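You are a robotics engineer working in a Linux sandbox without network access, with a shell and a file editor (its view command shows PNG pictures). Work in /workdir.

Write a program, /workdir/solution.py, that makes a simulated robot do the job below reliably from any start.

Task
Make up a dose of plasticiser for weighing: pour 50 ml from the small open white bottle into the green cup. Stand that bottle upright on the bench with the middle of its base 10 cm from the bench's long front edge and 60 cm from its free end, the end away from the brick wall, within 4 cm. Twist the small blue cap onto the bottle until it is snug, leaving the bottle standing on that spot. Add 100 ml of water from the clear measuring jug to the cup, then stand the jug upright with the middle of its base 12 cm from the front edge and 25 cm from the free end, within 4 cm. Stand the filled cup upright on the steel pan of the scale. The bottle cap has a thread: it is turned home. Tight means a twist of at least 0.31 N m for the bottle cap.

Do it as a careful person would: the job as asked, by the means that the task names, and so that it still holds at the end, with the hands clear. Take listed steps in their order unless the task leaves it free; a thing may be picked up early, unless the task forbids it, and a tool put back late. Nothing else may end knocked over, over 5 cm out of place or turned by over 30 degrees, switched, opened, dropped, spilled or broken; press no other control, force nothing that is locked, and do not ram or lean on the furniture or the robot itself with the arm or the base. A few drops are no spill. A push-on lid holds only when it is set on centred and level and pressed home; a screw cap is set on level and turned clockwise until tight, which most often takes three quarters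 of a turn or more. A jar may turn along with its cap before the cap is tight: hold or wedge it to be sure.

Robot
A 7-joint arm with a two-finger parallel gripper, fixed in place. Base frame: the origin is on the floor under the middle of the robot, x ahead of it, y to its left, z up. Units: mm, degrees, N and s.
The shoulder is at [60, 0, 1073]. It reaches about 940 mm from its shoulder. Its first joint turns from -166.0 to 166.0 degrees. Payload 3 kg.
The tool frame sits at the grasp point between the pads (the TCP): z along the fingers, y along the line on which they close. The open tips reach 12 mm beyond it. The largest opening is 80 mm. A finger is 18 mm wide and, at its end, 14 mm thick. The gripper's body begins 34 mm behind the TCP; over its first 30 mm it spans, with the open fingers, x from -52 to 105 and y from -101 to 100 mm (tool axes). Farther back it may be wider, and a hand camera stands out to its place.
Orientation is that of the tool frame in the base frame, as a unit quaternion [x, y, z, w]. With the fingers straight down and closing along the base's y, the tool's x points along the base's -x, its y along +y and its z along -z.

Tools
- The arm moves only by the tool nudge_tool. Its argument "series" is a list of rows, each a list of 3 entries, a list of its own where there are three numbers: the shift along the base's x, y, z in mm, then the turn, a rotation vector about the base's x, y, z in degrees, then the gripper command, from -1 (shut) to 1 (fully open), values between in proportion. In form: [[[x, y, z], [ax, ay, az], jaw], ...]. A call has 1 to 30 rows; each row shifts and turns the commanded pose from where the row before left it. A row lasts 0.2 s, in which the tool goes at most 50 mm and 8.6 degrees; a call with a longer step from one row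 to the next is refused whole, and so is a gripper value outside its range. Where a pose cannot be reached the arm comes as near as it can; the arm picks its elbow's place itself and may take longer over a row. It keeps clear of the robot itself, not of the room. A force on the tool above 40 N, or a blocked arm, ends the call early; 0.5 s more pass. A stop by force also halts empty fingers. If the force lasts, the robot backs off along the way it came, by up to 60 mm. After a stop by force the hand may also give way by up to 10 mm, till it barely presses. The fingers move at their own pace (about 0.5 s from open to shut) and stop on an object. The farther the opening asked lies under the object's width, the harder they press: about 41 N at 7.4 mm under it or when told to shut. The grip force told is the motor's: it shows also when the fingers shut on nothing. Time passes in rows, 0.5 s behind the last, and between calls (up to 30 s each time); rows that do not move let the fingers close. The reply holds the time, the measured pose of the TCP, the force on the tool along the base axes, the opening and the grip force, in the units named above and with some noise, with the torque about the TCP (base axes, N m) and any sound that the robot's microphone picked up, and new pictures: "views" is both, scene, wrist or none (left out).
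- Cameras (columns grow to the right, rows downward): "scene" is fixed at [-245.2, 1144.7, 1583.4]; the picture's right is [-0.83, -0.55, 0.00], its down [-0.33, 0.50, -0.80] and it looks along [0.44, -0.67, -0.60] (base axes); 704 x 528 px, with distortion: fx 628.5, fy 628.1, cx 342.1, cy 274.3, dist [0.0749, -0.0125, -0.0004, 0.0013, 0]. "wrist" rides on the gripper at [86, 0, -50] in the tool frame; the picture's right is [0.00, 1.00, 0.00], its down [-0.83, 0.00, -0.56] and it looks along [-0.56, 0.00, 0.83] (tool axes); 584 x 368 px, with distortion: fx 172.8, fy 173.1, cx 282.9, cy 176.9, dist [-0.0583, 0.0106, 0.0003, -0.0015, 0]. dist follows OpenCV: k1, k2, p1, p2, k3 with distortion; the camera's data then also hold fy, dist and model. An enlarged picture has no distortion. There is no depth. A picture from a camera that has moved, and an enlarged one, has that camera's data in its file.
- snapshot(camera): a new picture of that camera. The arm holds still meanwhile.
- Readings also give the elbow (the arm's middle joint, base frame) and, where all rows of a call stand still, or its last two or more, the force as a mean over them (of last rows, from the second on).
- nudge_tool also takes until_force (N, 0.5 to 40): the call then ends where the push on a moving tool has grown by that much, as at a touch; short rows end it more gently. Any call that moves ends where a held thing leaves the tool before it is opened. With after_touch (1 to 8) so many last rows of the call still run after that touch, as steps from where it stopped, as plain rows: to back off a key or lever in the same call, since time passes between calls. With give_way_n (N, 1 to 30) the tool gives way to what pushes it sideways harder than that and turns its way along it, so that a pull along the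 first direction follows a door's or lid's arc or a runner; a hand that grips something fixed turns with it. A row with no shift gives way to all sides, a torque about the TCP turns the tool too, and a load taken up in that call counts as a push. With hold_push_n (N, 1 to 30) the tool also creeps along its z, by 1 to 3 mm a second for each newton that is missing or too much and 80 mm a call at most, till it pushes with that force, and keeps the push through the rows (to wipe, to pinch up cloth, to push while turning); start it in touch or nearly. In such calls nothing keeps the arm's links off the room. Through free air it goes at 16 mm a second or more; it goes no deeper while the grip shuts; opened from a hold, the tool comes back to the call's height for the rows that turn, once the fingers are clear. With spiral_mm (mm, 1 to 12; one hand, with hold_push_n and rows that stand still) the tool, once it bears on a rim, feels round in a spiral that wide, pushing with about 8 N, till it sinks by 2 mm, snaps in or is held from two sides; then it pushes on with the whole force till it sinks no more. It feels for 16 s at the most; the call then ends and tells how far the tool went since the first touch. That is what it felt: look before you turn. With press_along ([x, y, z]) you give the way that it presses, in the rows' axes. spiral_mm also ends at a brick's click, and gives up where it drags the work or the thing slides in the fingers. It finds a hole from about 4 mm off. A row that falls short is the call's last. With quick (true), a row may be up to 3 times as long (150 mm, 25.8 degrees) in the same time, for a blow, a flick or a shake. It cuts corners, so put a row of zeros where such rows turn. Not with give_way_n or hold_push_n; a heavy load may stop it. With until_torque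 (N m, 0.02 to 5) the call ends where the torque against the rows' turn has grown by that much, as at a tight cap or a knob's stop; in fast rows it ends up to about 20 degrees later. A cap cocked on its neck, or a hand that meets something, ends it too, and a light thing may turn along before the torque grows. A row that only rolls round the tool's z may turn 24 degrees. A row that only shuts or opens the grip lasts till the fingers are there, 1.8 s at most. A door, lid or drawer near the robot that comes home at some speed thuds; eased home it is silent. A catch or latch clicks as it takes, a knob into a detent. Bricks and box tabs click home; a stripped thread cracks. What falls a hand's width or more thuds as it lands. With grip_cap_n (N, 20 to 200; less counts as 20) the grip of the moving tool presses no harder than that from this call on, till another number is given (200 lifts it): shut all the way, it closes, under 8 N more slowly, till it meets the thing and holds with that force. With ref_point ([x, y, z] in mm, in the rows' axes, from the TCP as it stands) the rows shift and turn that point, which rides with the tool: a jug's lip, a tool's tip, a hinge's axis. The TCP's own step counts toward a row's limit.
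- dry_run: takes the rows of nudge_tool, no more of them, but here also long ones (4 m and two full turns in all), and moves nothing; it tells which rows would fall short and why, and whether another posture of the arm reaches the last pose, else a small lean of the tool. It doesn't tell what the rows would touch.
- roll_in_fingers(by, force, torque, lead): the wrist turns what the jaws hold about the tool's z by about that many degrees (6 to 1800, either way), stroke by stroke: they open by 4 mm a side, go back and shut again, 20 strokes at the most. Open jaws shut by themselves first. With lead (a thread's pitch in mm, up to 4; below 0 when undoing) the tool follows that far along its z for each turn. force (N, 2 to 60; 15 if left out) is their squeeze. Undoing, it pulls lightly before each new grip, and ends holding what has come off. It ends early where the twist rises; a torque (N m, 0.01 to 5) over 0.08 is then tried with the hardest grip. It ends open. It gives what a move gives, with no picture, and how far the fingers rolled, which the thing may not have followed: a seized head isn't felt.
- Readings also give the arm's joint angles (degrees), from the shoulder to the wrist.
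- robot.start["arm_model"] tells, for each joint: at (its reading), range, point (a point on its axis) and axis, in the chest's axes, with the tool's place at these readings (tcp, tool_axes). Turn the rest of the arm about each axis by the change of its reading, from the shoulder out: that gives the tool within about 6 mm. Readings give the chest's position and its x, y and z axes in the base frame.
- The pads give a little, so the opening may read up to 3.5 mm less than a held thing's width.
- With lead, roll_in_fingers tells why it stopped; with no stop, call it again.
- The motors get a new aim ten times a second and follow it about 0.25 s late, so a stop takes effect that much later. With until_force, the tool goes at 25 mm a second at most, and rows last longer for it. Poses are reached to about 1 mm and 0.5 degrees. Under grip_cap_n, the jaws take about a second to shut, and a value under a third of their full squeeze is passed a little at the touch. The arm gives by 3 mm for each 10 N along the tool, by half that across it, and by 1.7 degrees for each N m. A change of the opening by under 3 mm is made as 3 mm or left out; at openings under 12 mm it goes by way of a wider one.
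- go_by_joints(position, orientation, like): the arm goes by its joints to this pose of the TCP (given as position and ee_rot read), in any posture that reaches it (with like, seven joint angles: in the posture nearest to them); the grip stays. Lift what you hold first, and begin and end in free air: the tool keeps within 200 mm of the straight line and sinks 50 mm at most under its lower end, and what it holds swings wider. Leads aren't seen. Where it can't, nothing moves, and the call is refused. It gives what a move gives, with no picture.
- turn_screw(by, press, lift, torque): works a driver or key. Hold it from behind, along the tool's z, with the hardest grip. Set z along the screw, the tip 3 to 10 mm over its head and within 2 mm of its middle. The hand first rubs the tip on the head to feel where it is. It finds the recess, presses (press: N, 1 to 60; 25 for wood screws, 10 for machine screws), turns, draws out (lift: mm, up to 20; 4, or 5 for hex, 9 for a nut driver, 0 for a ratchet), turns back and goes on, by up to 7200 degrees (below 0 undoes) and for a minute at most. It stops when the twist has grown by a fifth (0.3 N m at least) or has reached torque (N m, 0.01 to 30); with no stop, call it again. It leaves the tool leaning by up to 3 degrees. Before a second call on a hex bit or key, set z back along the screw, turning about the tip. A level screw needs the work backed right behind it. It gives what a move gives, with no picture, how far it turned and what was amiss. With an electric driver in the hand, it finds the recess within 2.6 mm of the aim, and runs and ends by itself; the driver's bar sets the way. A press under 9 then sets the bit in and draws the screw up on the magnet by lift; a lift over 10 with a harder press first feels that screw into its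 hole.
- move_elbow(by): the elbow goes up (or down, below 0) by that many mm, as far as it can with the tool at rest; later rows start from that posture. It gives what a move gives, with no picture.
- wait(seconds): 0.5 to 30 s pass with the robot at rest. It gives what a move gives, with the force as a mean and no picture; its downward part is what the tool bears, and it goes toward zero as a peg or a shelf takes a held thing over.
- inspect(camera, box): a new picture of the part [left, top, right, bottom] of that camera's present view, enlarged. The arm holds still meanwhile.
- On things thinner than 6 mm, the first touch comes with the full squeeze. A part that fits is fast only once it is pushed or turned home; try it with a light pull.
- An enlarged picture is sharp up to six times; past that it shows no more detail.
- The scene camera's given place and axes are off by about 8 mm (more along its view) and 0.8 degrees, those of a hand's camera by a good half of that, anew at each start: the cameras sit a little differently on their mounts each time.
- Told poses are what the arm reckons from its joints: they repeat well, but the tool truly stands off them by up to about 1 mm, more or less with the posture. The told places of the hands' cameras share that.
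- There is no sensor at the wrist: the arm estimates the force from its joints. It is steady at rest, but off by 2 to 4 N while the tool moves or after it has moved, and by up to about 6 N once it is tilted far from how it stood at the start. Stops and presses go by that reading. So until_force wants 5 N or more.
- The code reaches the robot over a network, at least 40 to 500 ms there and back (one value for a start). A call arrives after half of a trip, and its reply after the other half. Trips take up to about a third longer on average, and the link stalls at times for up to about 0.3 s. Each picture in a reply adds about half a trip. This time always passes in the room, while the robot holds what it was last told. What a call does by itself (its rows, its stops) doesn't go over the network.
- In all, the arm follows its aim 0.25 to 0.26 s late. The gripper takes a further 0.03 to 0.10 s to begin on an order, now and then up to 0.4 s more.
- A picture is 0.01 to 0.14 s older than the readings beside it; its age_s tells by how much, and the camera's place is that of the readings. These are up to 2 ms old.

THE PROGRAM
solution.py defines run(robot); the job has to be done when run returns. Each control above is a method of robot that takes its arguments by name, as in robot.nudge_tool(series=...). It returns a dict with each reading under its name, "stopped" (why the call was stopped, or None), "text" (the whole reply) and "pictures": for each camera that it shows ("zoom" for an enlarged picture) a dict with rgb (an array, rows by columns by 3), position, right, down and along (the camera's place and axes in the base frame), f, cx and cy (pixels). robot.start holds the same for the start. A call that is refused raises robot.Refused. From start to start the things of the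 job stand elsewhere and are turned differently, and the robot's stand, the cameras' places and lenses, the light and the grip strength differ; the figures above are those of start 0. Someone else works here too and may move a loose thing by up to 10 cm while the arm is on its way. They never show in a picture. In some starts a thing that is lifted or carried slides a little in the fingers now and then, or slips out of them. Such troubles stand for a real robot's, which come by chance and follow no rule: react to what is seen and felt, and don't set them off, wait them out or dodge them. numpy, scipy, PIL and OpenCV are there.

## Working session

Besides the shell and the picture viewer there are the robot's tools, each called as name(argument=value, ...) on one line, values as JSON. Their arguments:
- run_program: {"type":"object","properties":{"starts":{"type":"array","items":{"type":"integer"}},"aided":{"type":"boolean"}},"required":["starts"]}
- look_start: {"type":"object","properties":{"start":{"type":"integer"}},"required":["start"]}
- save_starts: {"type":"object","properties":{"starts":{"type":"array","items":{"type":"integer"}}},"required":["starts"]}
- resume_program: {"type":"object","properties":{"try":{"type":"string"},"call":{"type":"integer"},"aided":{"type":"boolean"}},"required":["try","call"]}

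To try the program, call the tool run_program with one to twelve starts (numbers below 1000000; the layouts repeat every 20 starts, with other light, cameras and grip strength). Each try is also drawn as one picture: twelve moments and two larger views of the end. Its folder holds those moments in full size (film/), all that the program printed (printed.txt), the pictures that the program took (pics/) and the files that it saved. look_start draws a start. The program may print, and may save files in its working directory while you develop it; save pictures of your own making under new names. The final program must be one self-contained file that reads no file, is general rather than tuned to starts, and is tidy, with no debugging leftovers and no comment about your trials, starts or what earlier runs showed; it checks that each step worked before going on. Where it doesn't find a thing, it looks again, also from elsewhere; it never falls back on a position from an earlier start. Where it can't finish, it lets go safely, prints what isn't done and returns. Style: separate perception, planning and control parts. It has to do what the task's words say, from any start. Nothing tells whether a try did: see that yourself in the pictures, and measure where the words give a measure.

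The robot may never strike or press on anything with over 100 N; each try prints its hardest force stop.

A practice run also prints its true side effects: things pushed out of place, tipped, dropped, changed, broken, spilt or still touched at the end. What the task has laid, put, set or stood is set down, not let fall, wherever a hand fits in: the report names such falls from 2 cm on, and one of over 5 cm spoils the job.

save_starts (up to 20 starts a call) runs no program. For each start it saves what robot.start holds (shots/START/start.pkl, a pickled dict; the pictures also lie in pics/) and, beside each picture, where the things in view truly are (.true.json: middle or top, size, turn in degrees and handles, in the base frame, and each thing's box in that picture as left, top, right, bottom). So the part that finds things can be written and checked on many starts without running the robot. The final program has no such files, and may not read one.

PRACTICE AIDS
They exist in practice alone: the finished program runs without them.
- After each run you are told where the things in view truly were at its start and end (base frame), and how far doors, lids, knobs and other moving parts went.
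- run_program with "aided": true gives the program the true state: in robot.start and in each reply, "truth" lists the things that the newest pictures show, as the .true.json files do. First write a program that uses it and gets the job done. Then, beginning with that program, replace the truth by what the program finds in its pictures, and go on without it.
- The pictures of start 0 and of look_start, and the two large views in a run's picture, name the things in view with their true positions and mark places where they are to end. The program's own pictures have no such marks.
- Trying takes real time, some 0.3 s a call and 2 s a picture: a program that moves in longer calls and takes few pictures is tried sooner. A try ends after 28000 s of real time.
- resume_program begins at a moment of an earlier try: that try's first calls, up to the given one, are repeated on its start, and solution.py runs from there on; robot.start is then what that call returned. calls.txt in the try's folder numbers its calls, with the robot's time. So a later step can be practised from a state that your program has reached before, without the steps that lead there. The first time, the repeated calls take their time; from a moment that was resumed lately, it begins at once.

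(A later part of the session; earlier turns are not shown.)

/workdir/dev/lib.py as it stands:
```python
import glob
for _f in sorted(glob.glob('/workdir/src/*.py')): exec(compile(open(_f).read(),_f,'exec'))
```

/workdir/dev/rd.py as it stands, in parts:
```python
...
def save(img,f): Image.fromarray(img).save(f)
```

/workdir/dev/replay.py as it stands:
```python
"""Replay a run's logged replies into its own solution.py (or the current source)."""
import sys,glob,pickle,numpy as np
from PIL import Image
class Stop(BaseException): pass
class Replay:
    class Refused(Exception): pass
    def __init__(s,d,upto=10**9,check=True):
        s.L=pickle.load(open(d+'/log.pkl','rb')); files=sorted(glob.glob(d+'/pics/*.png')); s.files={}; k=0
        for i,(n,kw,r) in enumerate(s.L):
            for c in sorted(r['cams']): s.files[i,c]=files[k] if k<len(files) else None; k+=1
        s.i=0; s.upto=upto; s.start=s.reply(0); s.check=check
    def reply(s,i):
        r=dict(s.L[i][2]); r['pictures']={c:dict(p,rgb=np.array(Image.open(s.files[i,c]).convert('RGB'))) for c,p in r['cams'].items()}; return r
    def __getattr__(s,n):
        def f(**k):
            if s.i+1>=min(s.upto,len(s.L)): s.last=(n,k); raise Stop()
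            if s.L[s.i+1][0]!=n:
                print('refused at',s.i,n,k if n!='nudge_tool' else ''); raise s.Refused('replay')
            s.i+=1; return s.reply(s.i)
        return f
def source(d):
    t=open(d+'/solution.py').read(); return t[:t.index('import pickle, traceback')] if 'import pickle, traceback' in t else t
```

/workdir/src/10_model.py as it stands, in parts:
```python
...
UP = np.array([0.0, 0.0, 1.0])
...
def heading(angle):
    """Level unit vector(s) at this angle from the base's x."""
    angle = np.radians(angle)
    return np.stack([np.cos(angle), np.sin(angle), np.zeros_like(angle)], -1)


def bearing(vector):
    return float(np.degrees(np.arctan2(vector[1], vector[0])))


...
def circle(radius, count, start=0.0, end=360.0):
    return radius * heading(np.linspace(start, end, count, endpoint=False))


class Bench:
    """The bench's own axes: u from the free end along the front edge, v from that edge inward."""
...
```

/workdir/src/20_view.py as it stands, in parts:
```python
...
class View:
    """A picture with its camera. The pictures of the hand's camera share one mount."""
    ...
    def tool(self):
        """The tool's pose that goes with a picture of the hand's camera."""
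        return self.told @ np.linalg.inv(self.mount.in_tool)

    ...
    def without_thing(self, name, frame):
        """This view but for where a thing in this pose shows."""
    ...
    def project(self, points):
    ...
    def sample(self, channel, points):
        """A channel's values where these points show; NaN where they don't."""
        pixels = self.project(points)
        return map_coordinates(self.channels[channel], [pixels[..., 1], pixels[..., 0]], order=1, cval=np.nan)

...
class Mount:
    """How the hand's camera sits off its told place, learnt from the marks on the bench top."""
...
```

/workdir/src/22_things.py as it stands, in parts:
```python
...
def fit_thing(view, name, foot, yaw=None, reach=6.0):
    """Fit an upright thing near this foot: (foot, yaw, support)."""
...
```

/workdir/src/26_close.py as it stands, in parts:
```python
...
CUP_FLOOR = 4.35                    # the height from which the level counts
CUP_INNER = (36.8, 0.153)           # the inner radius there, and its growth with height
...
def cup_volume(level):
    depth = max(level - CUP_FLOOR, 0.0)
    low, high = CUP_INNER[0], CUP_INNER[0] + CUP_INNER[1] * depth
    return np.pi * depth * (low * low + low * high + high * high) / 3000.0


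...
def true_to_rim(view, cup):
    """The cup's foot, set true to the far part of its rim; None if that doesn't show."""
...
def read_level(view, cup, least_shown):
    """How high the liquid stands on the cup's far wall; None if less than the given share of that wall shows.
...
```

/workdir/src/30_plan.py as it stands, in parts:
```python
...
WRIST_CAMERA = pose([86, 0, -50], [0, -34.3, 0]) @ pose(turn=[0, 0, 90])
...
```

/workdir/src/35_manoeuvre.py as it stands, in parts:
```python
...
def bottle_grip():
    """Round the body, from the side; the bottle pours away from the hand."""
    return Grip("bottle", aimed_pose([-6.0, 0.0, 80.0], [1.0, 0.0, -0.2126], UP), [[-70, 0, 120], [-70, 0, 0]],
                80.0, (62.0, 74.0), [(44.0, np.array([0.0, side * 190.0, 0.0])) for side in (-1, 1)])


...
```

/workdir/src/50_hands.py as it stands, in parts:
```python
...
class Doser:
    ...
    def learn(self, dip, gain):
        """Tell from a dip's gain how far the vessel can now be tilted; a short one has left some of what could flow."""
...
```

View /tmp/m.png

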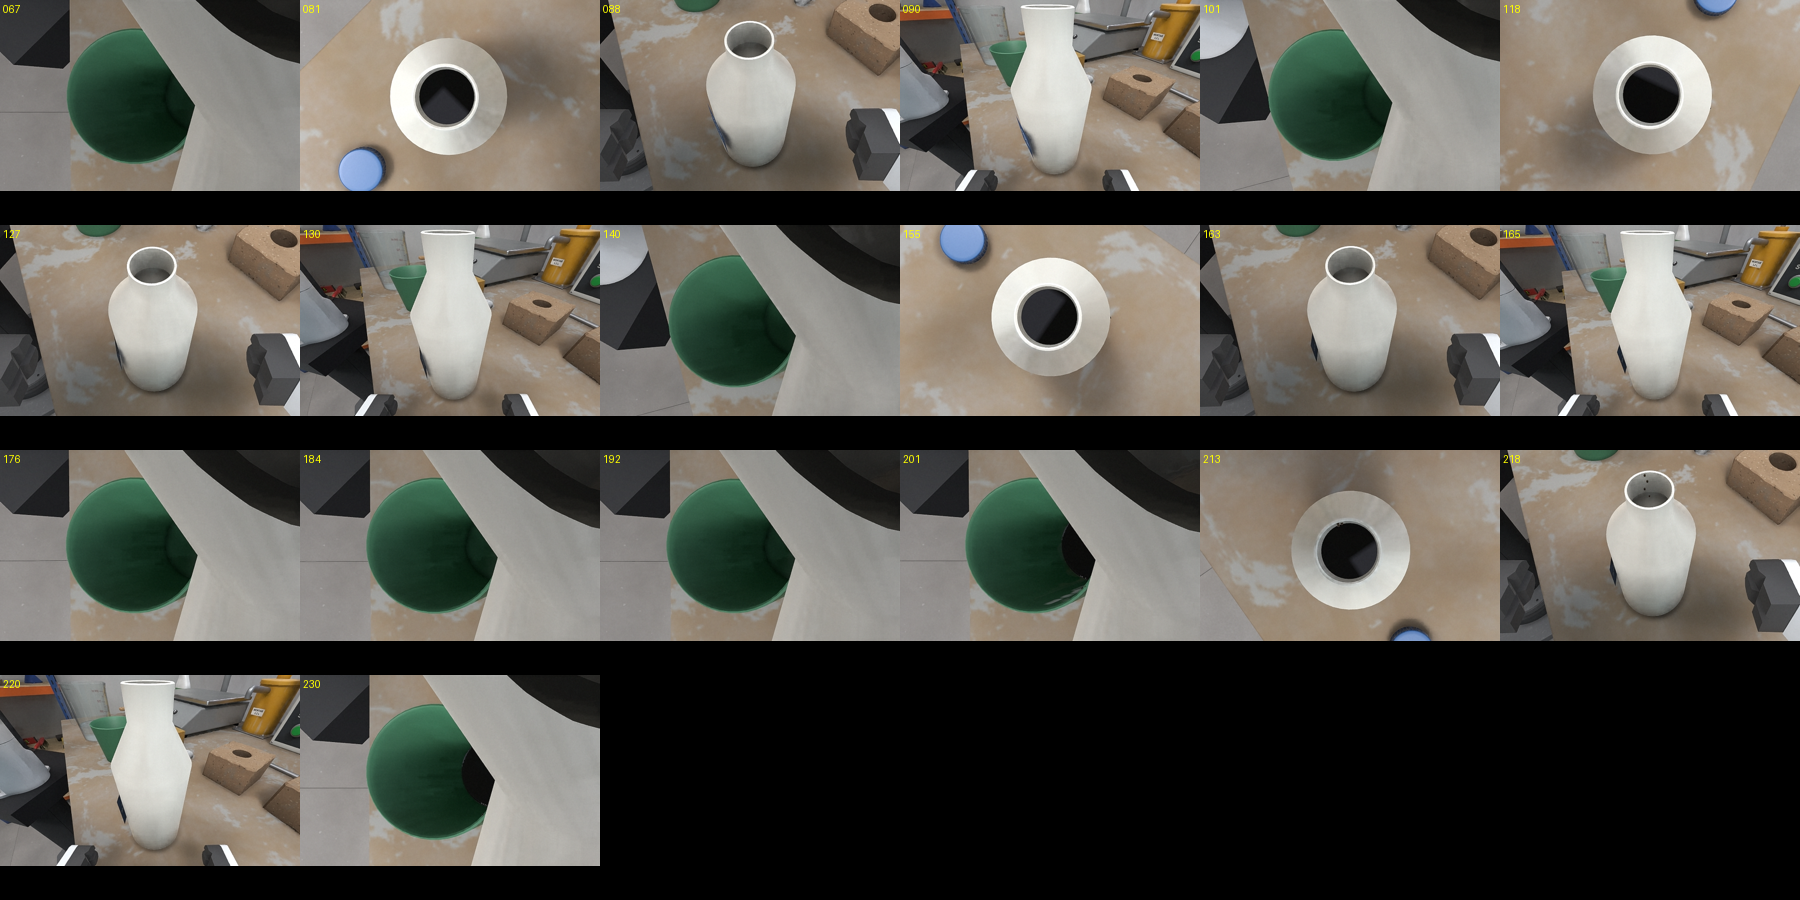

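```bash
cd /workdir && cat src/45_observer*.py && cat src/20_view*.py && cat /tmp/rp.py | head -60; cat runs/049_start131/pics/067_zoom.json
```

```text
class Observer:
    """Takes the hand's camera to where it can see, and keeps the scene up to date."""

    LOOK_HEIGHT = 370.0
    ALONG_THE_BENCH = (250.0, 500.0, 750.0, 1000.0)

    def __init__(self, arm, planner):
        self.arm, self.planner, self.scene = arm, planner, planner.scene
        first = arm.robot.start["pictures"]["wrist"]
        self.mount = Mount(np.linalg.inv(arm.tool) @ camera_pose(first))
        self.camera = self.view_of(first)
        self.yaws = []

    def view_of(self, picture):
        return View(picture, self.mount, self.arm.gap)

    def wide(self):
        return self.view_of(self.arm.robot.snapshot(camera="wrist")["pictures"]["wrist"])

    def enlarged(self, low, high):
        size = np.array(self.camera.hidden.shape[::-1])
        half = np.clip((np.clip(high, 0, size) - np.clip(low, 0, size)) / 2.0, size / 12.0, size / 2.0)
        middle = np.clip((np.clip(high, 0, size) + np.clip(low, 0, size)) / 2.0, half, size - half)
        box = np.round(np.r_[middle - half, middle + half]).astype(int).tolist()
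        return self.view_of(self.arm.robot.inspect(camera="wrist", box=box)["pictures"]["zoom"])

    def doubled(self):
        """The middle of the picture, twice as large."""
        size = np.array(self.camera.hidden.shape[::-1])
        return self.enlarged(size * 0.24, size * 0.74)

    def close_up(self, points):
        self.camera.told = self.arm.tool @ self.mount.in_tool
        pixels = self.camera.project(points)
        return self.enlarged(pixels.min(0) - 4.0, pixels.max(0) + 4.0)

    def close_up_of(self, name, foot, margin=16.0):
        extra = 40.0 * (name == "jug")
        return self.close_up(np.vstack([foot + circle(radius + margin + extra * (height > 0.0), 12) + height * UP
                                        for radius, height in OUTLINE[name]]))

    def go_to_view(self, camera, target):
        """Aim the camera at a target, turned otherwise than for the last looks; tells whether it could."""
        way = self.planner.way_to_view(self.arm.joints, camera, target, self.arm.gap, self.yaws[-3:])
        if way is not None:
            self.arm.swing(way)
            self.yaws.append(bearing((self.arm.tool @ self.mount.in_tool)[:3, 1]))
        return way is not None

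    def go_over(self, place, height=LOOK_HEIGHT):
        """Look down on a place, from nearer to the robot if it must be."""
        inward = heading(bearing(ARM_FOOT - place))
        return any(self.go_to_view(place + (height + rise) * UP + back * inward, place)
                   for rise, back in ((0.0, 0.0), (0.0, 90.0), (60.0, -60.0), (0.0, 180.0)))

    # ---- the things of the job

    def face(self, name):
        """What a thing is told by, and how high over its foot that is: a capped bottle by its cap."""
        return ("cap", CAP_HOME * UP) if name == "bottle" and self.scene.capped else (name, 0.0 * UP)

    def confirm(self, name, foot, yaw=None, reach=8.0, held=None, strictness=1.0):
        """Take a close look where a thing should stand and note it if it does. Gives that picture, or None."""
        shape, rise = self.face(name)
        view = self.close_up_of(shape, foot + rise)
        if held is not None:
            view = view.without_thing(*held)
        foot, yaw, rating = fit_thing(view, shape, foot + rise, yaw, reach)
        if rating < strictness * LEAST_SUPPORT[shape] or (shape == "bottle" and not has_dark_mouth(view, foot)):
            return None
        self.scene.foot[name], self.scene.yaw[name] = foot - rise, yaw
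        return view

    def spot(self, name, view=None, held=None):
        """Seek a thing from where the arm is; tells whether it was seen."""
        scene = self.scene
        if name in scene.foot and self.confirm(name, scene.foot[name], held=held):
            return True
        view = view or self.wide()
        if held is not None:
            view = view.without_thing(*held)
        shape, rise = self.face(name)
        level = scene.foot[name][2] if name in scene.foot else BENCH_Z
        frame = pose(rise + (level - BENCH_Z) * UP) @ (scene.bench.frame if scene.bench else pose(BENCH_Z * UP))
        x, y, _ = eye_in(frame, view)
        xs = np.arange(max(x - 350.0, 10.0) if scene.bench else x - 350.0, x + 350.0, 2.0)
        ys = np.arange(10.0, 340.0, 2.0) if scene.bench and level < PAN_Z else np.arange(y - 350.0, y + 350.0, 2.0)
        found = likely_feet(view, shape, frame, xs, ys)
        return any(self.confirm(name, foot - rise, reach=12.0, held=held)
                   for foot, _, rating in found if rating > 0.6 * LEAST_SUPPORT[shape])

    def locate(self, name):
        """Find a thing from above: where it was last seen, else anywhere along the bench."""
        scene = self.scene
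        places = [scene.bench.point(u, 140.0) for u in self.ALONG_THE_BENCH]
        if name in scene.foot:
            places = [scene.foot[name]] + sorted(places, key=lambda place: np.linalg.norm(place - scene.foot[name]))
        for place in places:
            if self.go_over(place) and self.spot(name):
                if np.linalg.norm(scene.foot[name] - place) < 60.0 or not self.go_over(scene.foot[name]) or self.spot(name):
                    return scene.foot[name]
        raise Trouble(f"the {name} is not to be seen")

    def check_others(self, name=None, held=None):
        """Follow up the other things in view that no longer stand where they stood."""
        view = self.wide() if held is None else self.wide().without_thing(*held)
        for other, foot in list(self.scene.foot.items()):
            shape, rise = self.face(other)
            shows = np.isfinite(view.sample("light", foot + rise + circle(40.0, 8) + HEIGHT[shape] * UP)).all()
            if other != name and shows:
                if fit_thing(view, shape, foot + rise, self.scene.yaw.get(other))[2] < 0.8 * LEAST_SUPPORT[shape]:
                    self.spot(other, view, held)

    # ---- the first look round

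    def find_cup(self):
        """Bring the camera over the cup, led by the start pictures or else by a look round."""
        level, span = pose(BENCH_Z * UP), np.arange(-900.0, 1000.0, 6.0)
        pictures = self.arm.robot.start["pictures"]
        found = [each for view in (View(pictures["scene"]), self.view_of(pictures["wrist"]))
                 for each in likely_feet(view, "cup", level, span, span)]
        places = [foot for foot, _, rating in sorted(found, key=lambda each: -each[2])[:2] if rating > 0.4]
        around = bearing(self.arm.tool[:3, 3] - ARM_FOOT) + np.array([0.0, 50.0, -50.0, 100.0, -100.0])
        places += list(ARM_FOOT * [1.0, 1.0, 0.0] + BENCH_Z * UP + 430.0 * heading(around))
        for place in places:
            if self.go_over(place, 420.0) and self.spot("cup"):
                if np.linalg.norm(self.scene.foot["cup"] - place) < 100.0 or self.go_over(self.scene.foot["cup"], 420.0):
                    return
        raise Trouble("the cup is not to be seen")

    def find_bench(self):
        """Find the front edge from over the cup and follow it to the free end. Gives the pictures taken.

        The arm goes on only as far as the edge is seen to run, since a rack stands beyond the end.
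        """
        cup, views = self.scene.foot["cup"], []
        for _ in range(3):
            views += [self.doubled(), self.wide()]
            bench, rating = find_front(views[-1], cup)
            if rating > 0.4:
                break
            self.go_over(cup, 450.0)
        else:
            raise Trouble("the bench's front edge is not to be seen")
        self.scene.bench = Bench(bench.point(-900.0, 0.0), bench.yaw)
        along = -260.0
        for _ in range(7):
            if not self.go_over(bench.point(along, 140.0), 390.0):
                break
            views += [self.doubled(), self.wide()]
            abreast = bench.local(views[-1].eye)[0]
            corner, rating = find_corner(views[-1], bench, abreast - 150.0, abreast + 120.0)
            if rating > 0.68:
                self.scene.bench = corner
                return views
            along -= 160.0 if front_support(views[-1], bench, abreast - 130.0, abreast) > 0.6 else 15.0
        self.scene.bench = None
        raise Trouble("the bench's free end is not to be seen")

    def sight_end(self):
        """Find the free end again from right over it, where nothing but the floor shows beyond. Gives that picture."""
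        bench = self.scene.bench
        for u, v, height in ((45.0, 160.0, 340.0), (20.0, 100.0, 400.0), (70.0, 220.0, 400.0), (70.0, 40.0, 300.0)):
            if self.go_to_view(bench.point(u, v, height), bench.point(u, v + 20.0)):
                view = self.wide()
                corner, rating = find_corner(view, bench, -70.0, 70.0)
                if rating > 0.62:
                    self.scene.bench = corner
                    return view
        raise Trouble("the bench's free end is not to be seen from above")

    def find_pan(self):
        bench = self.scene.bench
        for u, v, height in ((340.0, 260.0, 430.0), (450.0, 290.0, 440.0), (260.0, 230.0, 470.0)):
            if self.go_to_view(bench.point(u, v, height), bench.point(u, 520.0, PAN_Z - BENCH_Z)):
                pan, rating = find_pan([self.wide()], bench)
                if rating > 0.6:
                    self.scene.pan = pan
                    return
        raise Trouble("the scale's pan is not to be seen")

    def survey(self):
        """Find the bench, the pan and all things of the job, and learn how the camera sits."""
        scene = self.scene
        self.find_cup()
        views = self.find_bench()
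        self.mount.learn(views[::2], scene.bench)
        end_view = self.sight_end()
        self.find_pan()
        for u, height in ((760.0, 390.0), (580.0, 310.0)):
            if self.go_over(scene.bench.point(u, 130.0), height):
                views += [self.doubled(), self.wide()]
                self.mount.learn(views[-2:-1], scene.bench)
                for name in ("bottle", "cap"):
                    if name not in scene.foot:
                        self.spot(name, views[-1])
        scene.bench = refit_bench(views[1::2], end_view, scene.bench)
        self.spot("cup", views[-1])
        for name in ("cap", "bottle", "jug"):
            if name not in scene.foot:
                self.locate(name)
        scene.surveyed = True


# ======================================================================================
# Perception
# ======================================================================================

OFF_PICTURE = -100.0
FINGER_DISTANCE = 85.0              # from the hand's camera: nearer things are not hidden by the hand


def camera_pose(picture):
    return aimed_pose(picture["position"], picture["along"], np.array(picture["right"], float))


class View:
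    """A picture with its camera. The pictures of the hand's camera share one mount."""

    def __init__(self, picture, mount=None, gap=0.0):
        self.told = camera_pose(picture)
        self.mount = mount
        self.lens = np.array([[picture["f"], 0.0, picture["cx"]],
                              [0.0, picture.get("fy", picture["f"]), picture["cy"]], [0.0, 0.0, 1.0]])
        self.dist = np.array(picture.get("dist", np.zeros(5)), float)
        self.levels = np.log(cv2.GaussianBlur(picture["rgb"].astype(np.float32), (0, 0), 0.7) + 8.0)
        self.flows = {}
        levels = self.levels.copy()
        self.hidden = np.zeros(levels.shape[:2], bool) if mount is None else self.hand_mask(levels.shape, gap)
        levels[self.hidden] = np.nan
        red, green, blue = np.moveaxis(levels, 2, 0)
        self.channels = {"light": (red + green + blue) / 3.0, "pale": blue, "tan": red - blue,
                         "white": 2.0 * blue - red,
                         "green": np.minimum(green - red, 2.0 * (green - blue) + 0.3),
                         "blue": np.minimum(blue - red, 2.0 * (blue - green) + 0.1)}

    @property
    def frame(self):
        return self.told if self.mount is None else self.told @ self.mount.correction

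    @property
    def tool(self):
        """The tool's pose that goes with a picture of the hand's camera."""
        return self.told @ np.linalg.inv(self.mount.in_tool)

    @property
    def eye(self):
        return self.frame[:3, 3]

    @property
    def doubt(self):
        """How far off, in mm, an edge may show as long as the camera's mount is not known."""
        return 0.0 if self.mount is not None and len(self.mount.links) >= 3 else 3.5

    def grain(self, point):
        """How many mm a pixel spans at a point."""
        return float(np.linalg.norm(point - self.eye)) / self.lens[0, 0]

    def hand_mask(self, shape, gap):
        """The pixels that the fingers and the palm may cover."""
        columns, rows = np.meshgrid(np.arange(0, shape[1], 4) + 1.5, np.arange(0, shape[0], 4) + 1.5)
        camera = self.mount.in_tool
        rays = self.bearings(np.dstack([columns, rows])) @ camera[:3, :3].T
        hit = np.zeros(rows.shape, bool)
        for side in (-1.0, 1.0):
            for low, high in (((-14, gap / 2 - 5, -18), (15, gap / 2 + 22, 17)),
                              ((-16, gap / 2 - 3, -50), (18, gap / 2 + 32, -12)),
                              ((-35, 0, -110), (37, 110, -35))):
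                spans = (np.array([low, high]) * [1.0, side, 1.0] - camera[:3, 3])[:, None, None] / (rays + 1e-9)
                hit |= np.maximum(spans.min(0).max(-1), 0.0) < spans.max(0).min(-1)
        return np.kron(hit, np.ones((4, 4), bool))[:shape[0], :shape[1]]

    def without(self, mask):
        """This view with some pixels blanked out."""
        view = copy.copy(self)
        view.hidden = self.hidden | (mask > 0)
        view.channels = {key: np.where(view.hidden, np.nan, channel) for key, channel in self.channels.items()}
        return view

    def without_green(self):
        return self.without(cv2.dilate((self.channels["green"] > 0.22).astype(np.uint8), np.ones((7, 7), np.uint8)))

    def without_thing(self, name, frame):
        """This view but for where a thing in this pose shows."""
        mask = np.zeros(self.hidden.shape, np.uint8)
        rings = [self.project(carried(frame, circle(radius + 2.0, 36) + height * UP)) for radius, height in OUTLINE[name]]
        for pair in zip(rings, rings[1:]):
            pixels = np.vstack(pair)
            pixels = pixels[(pixels != OFF_PICTURE).any(1)]
            if len(pixels) > 2:
                cv2.fillConvexPoly(mask, cv2.convexHull(pixels.round().astype(np.int32)), 1)
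        return self.without(mask)

    def bearings(self, pixels):
        """Rays through pixels in the camera's own axes."""
        flat = cv2.undistortPoints(np.reshape(pixels, (-1, 1, 2)).astype(float), self.lens, self.dist)
        return np.column_stack([flat[:, 0], np.ones(len(flat))]).reshape(np.shape(pixels)[:-1] + (3,))

    def project(self, points):
        local = (points - self.eye) @ self.frame[:3, :3]
        depth = np.maximum(local[..., 2], 1e-3)
        x, y = local[..., 0] / depth, local[..., 1] / depth
        r2 = np.minimum(x * x + y * y, 6.0)
        k1, k2, p1, p2, k3 = self.dist
        gain = 1.0 + r2 * (k1 + r2 * (k2 + r2 * k3))
        x, y = (x * gain + 2 * p1 * x * y + p2 * (r2 + 2 * x * x), y * gain + p1 * (r2 + 2 * y * y) + 2 * p2 * x * y)
        pixels = np.stack([x, y], -1) * np.diag(self.lens)[:2] + self.lens[:2, 2]
        return np.where((r2 < 6.0)[..., None] & (local[..., 2:] > 1.0), pixels, OFF_PICTURE)

    def sample(self, channel, points):
        """A channel's values where these points show; NaN where they don't."""
        pixels = self.project(points)
        return map_coordinates(self.channels[channel], [pixels[..., 1], pixels[..., 0]], order=1, cval=np.nan)

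    def flow(self, scale):
        """The way of the brightness changes round each pixel, as cosine and sine of twice its angle."""
        if scale not in self.flows:
            levels = cv2.GaussianBlur(self.levels, (0, 0), 0.57)
            across, down = cv2.Sobel(levels, -1, 1, 0, scale=0.125), cv2.Sobel(levels, -1, 0, 1, scale=0.125)
            xx, yy, xy = (across * across).mean(2), (down * down).mean(2), (across * down).mean(2)
            self.flows[scale] = [cv2.GaussianBlur(part / (xx + yy + 0.012 ** 2), (0, 0), scale)
                                 for part in (xx - yy, 2.0 * xy)]
        return self.flows[scale]

    def alignment(self, points, tangents, scale):
        """From -1 to 1, how well the picture's lines run along these tangents; NaN where they don't show."""
        pixels = self.project(points)
        run = self.project(points + tangents) - pixels
        angle, places = 2.0 * np.arctan2(run[..., 1], run[..., 0]), [pixels[..., 1], pixels[..., 0]]
        cosine, sine = (map_coordinates(part, places, order=1, cval=np.nan) for part in self.flow(scale))
        beyond_fingers = np.linalg.norm(points - self.eye, axis=-1) > FINGER_DISTANCE
        hidden = map_coordinates(self.hidden, places, order=0) & beyond_fingers
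        return np.where(hidden, np.nan, -cosine * np.cos(angle) - sine * np.sin(angle))


def grid(frame, xs, ys):
    """Points of a frame's level plane, rows along y and columns along x."""
    x, y = np.meshgrid(xs, ys)
    return carried(frame, np.dstack([x, y, np.zeros_like(x)]))


def smoothed(chart, sigma):
    """Gaussian mean of a chart that has gaps."""
    known = np.isfinite(chart)
    total, weight = (cv2.GaussianBlur(layer.astype(np.float32), (0, 0), sigma)
                     for layer in (np.where(known, chart, 0.0), known))
    return np.where(known, total / np.maximum(weight, 1e-6), np.nan)


class Mount:
    """How the hand's camera sits off its told place, learnt from the marks on the bench top."""

    PATCH, REACH, GRAIN = 12, 11, 1.5       # half a patch and how far it is sought, in cells; mm a cell

    def __init__(self, in_tool):
        self.in_tool = in_tool
        self.error = np.zeros(6)
        self.correction = np.eye(4)
        self.views = []
        self.links = []

    def chart(self, view, bench):
        points = grid(bench.frame, np.arange(0.0, 1100.0, self.GRAIN), np.arange(0.0, 300.0, self.GRAIN))
        chart = view.sample("pale", points)
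        drop = view.eye - points
        chart[np.linalg.norm(drop, axis=2) ** 2 / drop[..., 2] / view.lens[0, 0] > 3.2] = np.nan
        return points, (smoothed(chart, 0.8) - smoothed(chart, 5.0)).astype(np.float32)

    def matches(self, first, second):
        """Cells of one chart and where the other shows the same marks."""
        half, wide = self.PATCH, self.PATCH + self.REACH
        usable = [cv2.erode(np.isfinite(chart).astype(np.uint8), np.ones((2 * size + 1,) * 2, np.uint8), borderValue=0)
                  for chart, size in ((first, half), (second, wide))]
        pairs = []
        for row, column in np.argwhere((usable[0] & usable[1])[::half, ::half]) * half:
            fit = cv2.matchTemplate(second[row - wide:row + wide + 1, column - wide:column + wide + 1],
                                    first[row - half:row + half + 1, column - half:column + half + 1],
                                    cv2.TM_CCOEFF_NORMED)
            i, j = np.unravel_index(np.argmax(fit), fit.shape)
            if fit[i, j] < 0.75 or not (0 < i < 2 * self.REACH and 0 < j < 2 * self.REACH):
                continue
            top = fit[i - 1:i + 2, j - 1:j + 2]
            mixed = (top[0, 0] + top[2, 2] - top[0, 2] - top[2, 0]) / 4.0
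            bend = np.array([[top[0, 1] + top[2, 1] - 2 * top[1, 1], mixed],
                             [mixed, top[1, 0] + top[1, 2] - 2 * top[1, 1]]])
            if np.linalg.eigvalsh(bend).max() < -0.04:
                fine = -np.linalg.solve(bend, [(top[2, 1] - top[0, 1]) / 2.0, (top[1, 2] - top[1, 0]) / 2.0])
                pairs.append([[row, column], [row + i - self.REACH + fine[0], column + j - self.REACH + fine[1]]])
        return np.reshape(pairs, (-1, 2, 2))

    def learn(self, views, bench):
        """Match these views with the earlier ones and with each other, then fit the mount anew."""
        charts = [self.chart(view, bench)[1] for view in self.views]
        for view in views:
            chart = self.chart(view, bench)[1]
            for other, other_chart in zip(self.views, charts):
                cells = self.matches(other_chart, chart) if np.abs(other.told - view.told).max() > 0.05 else []
                if len(cells) >= 4:
                    points = carried(bench.frame, np.dstack([cells[..., ::-1] * self.GRAIN, 0.0 * cells[..., 0]]))
                    self.links.append([(each.told, each.bearings(each.project(points[:, k])))
                                       for k, each in enumerate((other, view))])
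            self.views.append(view)
            charts.append(chart)
        for loss, scale in (("soft_l1", 1.0), ("cauchy", 0.4)):
            self.error = least_squares(self.misfit, self.error, loss=loss, f_scale=scale).x
        self.correction = pose(self.error[:3], self.error[3:])

    def misfit(self, error):
        """How far the two sightings of each mark lie apart on the bench, and a pull toward no error."""
        parts = [error / [8.0, 8.0, 8.0, 1.0, 1.0, 1.0] * 0.3]
        for link in self.links:
            places = []
            for told, bearings in link:
                frame = told @ pose(error[:3], error[3:])
                rays = bearings @ frame[:3, :3].T
                places.append(frame[:2, 3] + rays[:, :2] * (BENCH_Z - frame[2, 3]) / rays[:, 2:])
            parts.append((places[0] - places[1]).ravel())
        return np.concatenate(parts)
import sys; sys.path.insert(0,'/workdir/dev')
from replay import *
d=sys.argv[1]; upto=int(sys.argv[2])
G={}; exec(source(d) if len(sys.argv)<4 else ''.join(open(f).read() for f in sorted(glob.glob('/workdir/src/*.py'))),G)
np.set_printoptions(precision=2,suppress=True,linewidth=200)
R=Replay(d,upto)
def wrap_(owner,name,after):
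    f=owner[name] if isinstance(owner,dict) else getattr(owner,name)
    def g(*a,**k):
        r=f(*a,**k); after(r,*a,**k); return r
    if isinstance(owner,dict): owner[name]=g
    else: setattr(owner,name,g)
wrap_(G,'fit_thing',lambda r,v,n,f,yaw=None,reach=6.: print(R.i,'fit',n,r[0][:2].round(1),round(r[1]),round(r[2],2),'f',round(v.lens[0,0])))
wrap_(G['Mount'],'learn',lambda r,m,v,b: print(R.i,'mount',m.error,[len(l[0][1]) for l in m.links]))
try: G['run'](R)
except Stop: pass
{"position": [557.4, 203.7, 1180.1], "right": [0.7075, 0.7067, 0.0065], "down": [0.7067, -0.7075, 0.0039], "along": [0.0074, 0.0019, -1.0], "f": 600.6, "cx": 771.4, "cy": 187.8, "age_s": 0.039}
```

```bash
cd /workdir && grep -n "class Pouring" -A110 src/35_manoeuvre*.py
```

```text
159:class Pouring:
160-    """The stances of a vessel that pours into the cup, and the search for good headings for them."""
161-
162-    def __init__(self, planner, grip, goal):
163-        self.planner, self.grip, self.goal = planner, grip, goal
164-        self.low, self.high = POUR_TILTS[grip.name]
165-
166-    @property
167-    def cup(self):
168-        return self.planner.scene.foot["cup"]
169-
170-    def gauge_key(self, yaw, side):
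171-        """The stance from which the camera looks past the vessel into the cup."""
172-        tilt, offset = self.grip.gauges[side]
173-        key = np.array([0.0, 0.0, 0.0, yaw, tilt])
174-        camera = (self.grip.tool_at(key) @ WRIST_CAMERA)[:3, 3]
175-        key[:3] = self.cup + GAUGE_HEIGHT * UP - carried(pose(turn=[0, 0, yaw]), offset) - camera
176-        return key
177-
178-    def to_gauge(self, key, yaw, side):
179-        gauge = self.gauge_key(yaw, side)
180-        return [key, np.r_[key[:2], max(key[2], gauge[2]), key[3:]], gauge]
181-
182-    def tilting(self, yaw, start, end, count=None):
183-        tilts = np.linspace(start, end, count or int(abs(end - start) / 6.0) + 2)
184-        return [pour_key(self.grip.name, self.cup, yaw, tilt) for tilt in tilts]
185-
186-    def dip(self, yaw, side, tilt):
187-        """From the gauging stance to pouring at this tilt."""
188-        gauge, keys = self.gauge_key(yaw, side), self.tilting(yaw, self.low, tilt)
189-        return [gauge, np.r_[keys[0][:2], max(gauge[2], keys[0][2]), keys[0][3:]]] + keys
190-
191-    def headings(self, joints, keys, keep=12):
192-        """The best of all ways on from these postures and stances: (merit, which of them, yaw, side)."""
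193-        options = [(i, keys[i, 3] + turn, side) for i in range(len(keys))
194-                   for turn in np.arange(-180.0, 181.0, YAW_STEP) for side in range(len(self.grip.gauges))]
195-        safety, joints, travel = self.grip.rate(self.planner, joints[[i for i, _, _ in options]],
196-                                                [self.to_gauge(keys[i], yaw, side) for i, yaw, side in options])
197-        good = np.flatnonzero(safety >= min(safety.max(), LEAST_SAFETY))
198-        dip_safety, _, dip_travel = self.grip.rate(self.planner, joints[good],
199-                                                   [self.dip(*options[i][1:], self.high) for i in good], ("cup",))
200-        merit = merit_of(np.minimum(safety[good], dip_safety), travel[good] + dip_travel)
201-        best = np.argsort(-merit)[:keep]
202-        gauges = np.array([self.gauge_key(*options[i][1:]) for i in good[best]])
203-        merit = np.minimum(merit[best], 0.1 + placings(self.planner, self.grip, joints[good[best]], gauges, self.goal)[0])
204-        return (merit.max(),) + options[good[best[np.argmax(merit)]]]
205-
206-
207-def pouring_plan(planner, grip, yaws, goal):
208-    """The best way to take a vessel up with this grip and one of these yaws, pour from it and put it down at a goal."""
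209-    foot = planner.scene.foot[grip.name]
210-    index, hover, safety, joints = entries(planner, grip, [upright_key(foot, yaw) for yaw in yaws], grip.height)
211-    if not len(index):
212-        return Plan(-np.inf, grip, 0.0, None, goal)
213-    good = safest(safety, joints, 10)
214-    keys = np.array([upright_key(foot, yaws[i], grip.height) for i in index[good]])
215-    merit, which, _, _ = Pouring(planner, grip, goal).headings(joints[good], keys)
216-    return Plan(min(merit, safety[good[which]]), grip, yaws[index[good[which]]], hover[good[which]], goal)
217-
218-
219-def vessel_plans(planner, name, goal, planning):
220-    """Ways to take up a vessel. The jug is pinched beside its handle, where it hangs steadiest."""
221-    if name == "bottle":
222-        return [planning(planner, bottle_grip(), ALL_ROUND, goal)]
223-    plans = []
224-    for liking, angle, slants in ((1.0, 153.0, (0.0,)), (0.9, 153.0, (15.0, -15.0)), (0.6, 125.0, (0.0, 15.0, -15.0))):
225-        for way_round, side, slant in itertools.product((1, -1), (1, -1), slants):
226-            grip = rim_grip(name, way_round * angle, side, slant, 16.0 if slant else 22.0)
227-            plans.append(liked(planning(planner, grip, [planner.scene.yaw[name]], goal), liking))
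228-        if max(plan.merit for plan in plans) > 0.55 * liking:
229-            break
230-    return plans
231-
232-
233-def capacity(name):
234-    """How much a vessel keeps at each tilt: (tilts, volumes)."""
235-    inner = INNER[name]
236-    x, z = np.meshgrid(np.arange(-60.0, 60.0, 0.25), np.arange(inner[0, 1], HEIGHT[name], 0.25))
237-    cells = 2.0 * np.sqrt(np.maximum(np.interp(z, inner[:, 1], inner[:, 0]) ** 2 - x * x, 0.0)) * 0.25 ** 2 / 1000.0
238-    tilts = np.arange(POUR_TILTS[name][0], POUR_TILTS[name][1] + 0.1, 2.0)
239-    return tilts, np.array([cells[(z - HEIGHT[name]) * np.cos(tilt) < (x - LIP[name] + 2.5) * np.sin(tilt)].sum()
240-                            for tilt in np.radians(tilts)])
241-
242-
243-def next_tilt(name, tilt, amount):
244-    """The tilt that pours this amount at the most from a vessel that has run dry at a given tilt."""
245-    tilts, volumes = capacity(name)
246-    return float(np.interp(amount - np.interp(tilt, tilts, volumes), -volumes, tilts))
247-
248-
249-# ---- the cup and the cap
250-
251-STROKE = (-150.0, 65.0)             # the last joint's angles between which the cap is turned
252-
253-
254-def cup_plans(planner, goals):
255-    """Ways to take up the cup for one of these goals, the first liked best."""
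256-    plans = []
257-    for slant, side in itertools.product((0.0, 20.0), (1, -1)):
258-        grip = rim_grip("cup", 0.0, side, slant, 18.0 if slant else 22.0)
259-        for goal in goals:
260-            plan = moving_plan(planner, grip, ALL_ROUND, goal)
261-            plans.append(liked(plan, 1.0 - slant / 70.0 - np.linalg.norm(goal - goals[0]) / 200.0))
262-            if plan.merit > 0.9:
263-                break
264-        if max(plan.merit for plan in plans) > 0.72:
265-            break
266-    return plans
267-
268-
269-def cap_route(foot, bottle, yaw):
```

```bash
cd /workdir && cat dev/replay.py | head -60; grep -n "def bottle_grip" -A22 src/35_manoeuvre*.py; grep -n "GAUGE_HEIGHT" src/*.py | head; cat /tmp/mc.py | head -50
```

```text
"""Replay a run's logged replies into its own solution.py (or the current source)."""
import sys,glob,pickle,numpy as np
from PIL import Image
class Stop(BaseException): pass
class Replay:
    class Refused(Exception): pass
    def __init__(s,d,upto=10**9,check=True):
        s.L=pickle.load(open(d+'/log.pkl','rb')); files=sorted(glob.glob(d+'/pics/*.png')); s.files={}; k=0
        for i,(n,kw,r) in enumerate(s.L):
            for c in sorted(r['cams']): s.files[i,c]=files[k] if k<len(files) else None; k+=1
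        s.i=0; s.upto=upto; s.start=s.reply(0); s.check=check
    def reply(s,i):
        r=dict(s.L[i][2]); r['pictures']={c:dict(p,rgb=np.array(Image.open(s.files[i,c]).convert('RGB'))) for c,p in r['cams'].items()}; return r
    def __getattr__(s,n):
        def f(**k):
            if s.i+1>=min(s.upto,len(s.L)): s.last=(n,k); raise Stop()
            if s.L[s.i+1][0]!=n:
                print('refused at',s.i,n,k if n!='nudge_tool' else ''); raise s.Refused('replay')
            s.i+=1; return s.reply(s.i)
        return f
def source(d):
    t=open(d+'/solution.py').read(); return t[:t.index('import pickle, traceback')] if 'import pickle, traceback' in t else t
45:def bottle_grip():
46-    """Round the body, from the side; the bottle pours away from the hand."""
47-    return Grip("bottle", aimed_pose([-6.0, 0.0, 80.0], [1.0, 0.0, -0.2126], UP), [[-70, 0, 120], [-70, 0, 0]],
48-                80.0, (62.0, 74.0), [(44.0, np.array([0.0, side * 190.0, 0.0])) for side in (-1, 1)])
49-
50-
51-def rim_grip(name, angle, side, slant=0.0, depth=18.0):
52-    """A pinch of the wall from above, at this angle round the rim, the hand slanted along the wall."""
53-    (low, _), (high, height) = OUTLINE[name]
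54-    lean = (high - low) / height
55-    outward, along = heading(angle), side * heading(angle + 90.0)
56-    tool = aimed_pose((high - 1.0 - lean * depth) * outward + (height - depth) * UP, -UP - lean * outward, along)
57-    tool = tool @ pose(turn=[0.0, slant, 0.0])
58-    back = -tool[:3, 2]
59-    return Grip(name, tool, [100.0 * back + 30.0 * outward * (name == "cup"), 35.0 * back], 30.0, (0.6, 7.0),
60-                [(0.0, 145.0 * outward - 40.0 * along)])
61-
62-
63-def cap_grip(slant=0.0):
64-    """Round the cap's side with the tips just over the bench, from above or slanted with the camera uppermost."""
65-    height = 1.5 + 12.0 * np.cos(np.radians(slant)) + 10.0 * np.sin(np.radians(slant))
66-    tool = aimed_pose(height * UP, -UP, heading(0.0)) @ pose(turn=[0.0, slant, 0.0])
67-    return Grip("cap", tool, [-90.0 * tool[:3, 2], -35.0 * tool[:3, 2]], 58.0, (33.0, 40.0))
src/35_manoeuvre.py:8:GAUGE_HEIGHT = 330.0                # of the camera
src/35_manoeuvre.py:175:        key[:3] = self.cup + GAUGE_HEIGHT * UP - carried(pose(turn=[0, 0, yaw]), offset) - camera
import sys,functools; sys.path.insert(0,'/workdir/dev')
import lib; from lib import *
lib.capacity=functools.lru_cache(lib.capacity); cap=lib.capacity
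class H: arm=observer=scene=None
def trial(rng,name,p,credit,neck,sig):
    amount=50. if name=='bottle' else 100.; base=0. if name=='bottle' else 50.
    d=Doser(H,name,amount,0. if name=='bottle' else None); d.DRY_CREDIT=credit
    T,V=cap(name); keep=lambda t: np.interp(t,T,V); content=keep(rng.uniform(79,84) if name=='bottle' else rng.uniform(56,60)); cup=0.; dips=0
    dry_at=lambda: np.interp(-content,-V,T)
    for hold in range(30):
        d.tilt,d.last,d.hold_changed=d.sure_tilt,None,True; e0=rng.normal(0,.3 if name=='bottle' else .6); err=e0; swing=0.; n=0
        for _ in range(40):
            if rng.random()<p:
                n+=1; s=abs(rng.normal(0,2.5)); swing+=s; new=e0+rng.normal(0,sig); meas=max(s+new-err,0); err=new
                d.tilt,d.last,d.hold_changed=d.sure_tilt,d.last and d.last._replace(sag=meas+.3),True
                if rng.random()<.25: break
            v=base+cup+rng.normal(0,.6); d.note(v if v>8 else 0.)
            if d.missing<d.CLOSE_ENOUGH[d.hold_changed]: return cup,dips,hold
            if n>=2 and rng.random()<.6: break
            top=0
            if neck and name=='bottle' and d.hold_changed and d.poured>12:
                top=max(dry_at()-err+rng.normal(.2,.38),d.sure_tilt-1.); d.tilt,d.dry=top-.4,False; d.sure_tilt=min(d.sure_tilt,d.tilt)
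            a,short=d.allowance(); t=max(next_tilt(name,d.tilt,a)+rng.normal(0,.15),top); dips+=1
            head=content-keep(t+err)
            g=(max(head-(3 if name=='bottle' else 0),0)*rng.uniform(.55,.95) if short else max(head+rng.normal(-1,2.5),0)*(head>2)); cup+=g; content-=g
            d.last=Dip(t,0.,d.TILT_DOUBT[name]+swing,short); d.hold_changed=False
    return np.nan,dips,30
for name,p,sig in (('bottle',0,0),('bottle',.2,.8),('bottle',.47,.8),('bottle',.7,.8),('jug',.2,1.),('jug',.47,1.)):
    for credit,neck in ((0,0),(.1,0),(.15,0),(.25,0),(.15,1)):
        if name=='jug' and neck: continue
        rng=np.random.default_rng(1); r=np.array([trial(rng,name,p,credit,neck,sig) for _ in range(600)]); A=50 if name=='bottle' else 100
        print(name,p,credit,neck,'unfinished %.3f'%np.isnan(r[:,0]).mean(),'dose',np.nanpercentile(r[:,0],[1,50,90,99]).round(1),'>+7.5: %.3f >+10: %.3f'%((r[:,0]>A+7.5).mean(),(r[:,0]>A+10).mean()),'dips',np.percentile(r[:,1],[50,95]),'holds',np.percentile(r[:,2],[50,95]))
```

```bash
cd /workdir && cat > /tmp/g131.py <<'E'
import sys,json,glob; sys.path.insert(0,'/workdir/dev')
import lib; from lib import *
from PIL import Image
np.set_printoptions(precision=2,suppress=True,linewidth=200)
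def loader(d):
    def load(n):
        f=glob.glob(d+'/pics/%03d_*.png'%n); f=[x for x in f if 'scene' not in x][0]
        p=json.load(open(f[:-4]+'.json')); p['rgb']=np.array(Image.open(f).convert('RGB')); return p
    return load
def h(a): return np.array([np.cos(np.radians(a)),np.sin(np.radians(a))])
def mount_of(d,front):
    load=loader(d); p0=load(0)
    mount=Mount(WRIST_CAMERA.copy())
    c=np.array(front[:2])-900*h(front[2])-130*h(front[2]+90)
    bench=Bench(np.r_[c,850.],front[2])
    fs=sorted(glob.glob(d+'/pics/0[0-3]*_zoom.png'))
    vs=[]
    for f in fs:
        p=load(int(f.split('/')[-1][:3]))
        if p['f']<400: vs.append(View(p,mount,80.))
    mount.learn(vs,bench); return mount
if __name__=='__main__':
    d='/workdir/runs/049_start131'; load=loader(d)
    mount=mount_of(d,(700,-219,-45)); print(mount.error,len(mount.links))
    g=bottle_grip(); ims=[]
    for n in (67,101,140,176,184,192,201,230):
        v=View(load(n),mount,67.); v=v.without_thing('bottle',v.tool@g.held)
        foot,yaw,r=fit_thing(v,'cup',np.array([424.,70,850]),None,12.)
        cup=true_to_rim(v,foot)
        ways, heights = heading(bearing(cup - v.eye) + np.arange(-50.0, 50.1, 2.0)), np.arange(CUP_FLOOR - 6.0, 70.0, 0.1)
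        wall = cup + (CUP_INNER[0] + CUP_INNER[1] * (heights - CUP_FLOOR))[:, None, None] * ways + heights[:, None, None] * UP
        ok=np.isfinite(v.sample('green',wall)).all(0)
        l=read_level(v,foot,.1)
        print(n,foot,round(r,2),cup,'shown',ok.mean().round(2),l,l and cup_volume(l))
        im=load(n)['rgb'].copy(); im[v.hidden]=im[v.hidden]*[1,.5,.5]
        for p in v.project(wall[[0,100,300,700]]).reshape(-1,2): cv2.circle(im,tuple(p.round().astype(int).tolist()),1,(255,255,0),-1)
        ims.append(im)
    Image.fromarray(np.vstack([np.hstack([i[:360,:560] for i in ims[:2]]),np.hstack([i[:360,:560] for i in ims[-2:]])])).save('/tmp/m.png')
E
python3 /tmp/g131.py
```

```text
[ 7.88 -0.67  6.87 -0.09  0.31  0.02] 8
67 [423.92  70.24 850.  ] 0.85 [424.02  70.22 850.  ] shown 0.06 None None
101 [423.92  70.32 850.  ] 0.83 [424.09  70.25 850.  ] shown 0.0 None None
140 [423.68  70.18 850.  ] 0.84 [423.87  70.12 850.  ] shown 0.02 None None
176 [423.87  70.05 850.  ] 0.85 [423.96  70.06 850.  ] shown 0.24 4.35 0.0
184 [423.87  70.13 850.  ] 0.85 [424.03  70.11 850.  ] shown 0.22 6.028900468169873 7.192806891691494
192 [424.1   70.43 850.  ] 0.85 [424.14  70.41 850.  ] shown 0.14 4.35 0.0
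201 [424.13  70.22 850.  ] 0.85 [424.15  70.24 850.  ] shown 0.14 7.212703555747203 12.324820635106832
230 [424.    70.43 850.  ] 0.85 [424.02  70.39 850.  ] shown 0.0 None None
```

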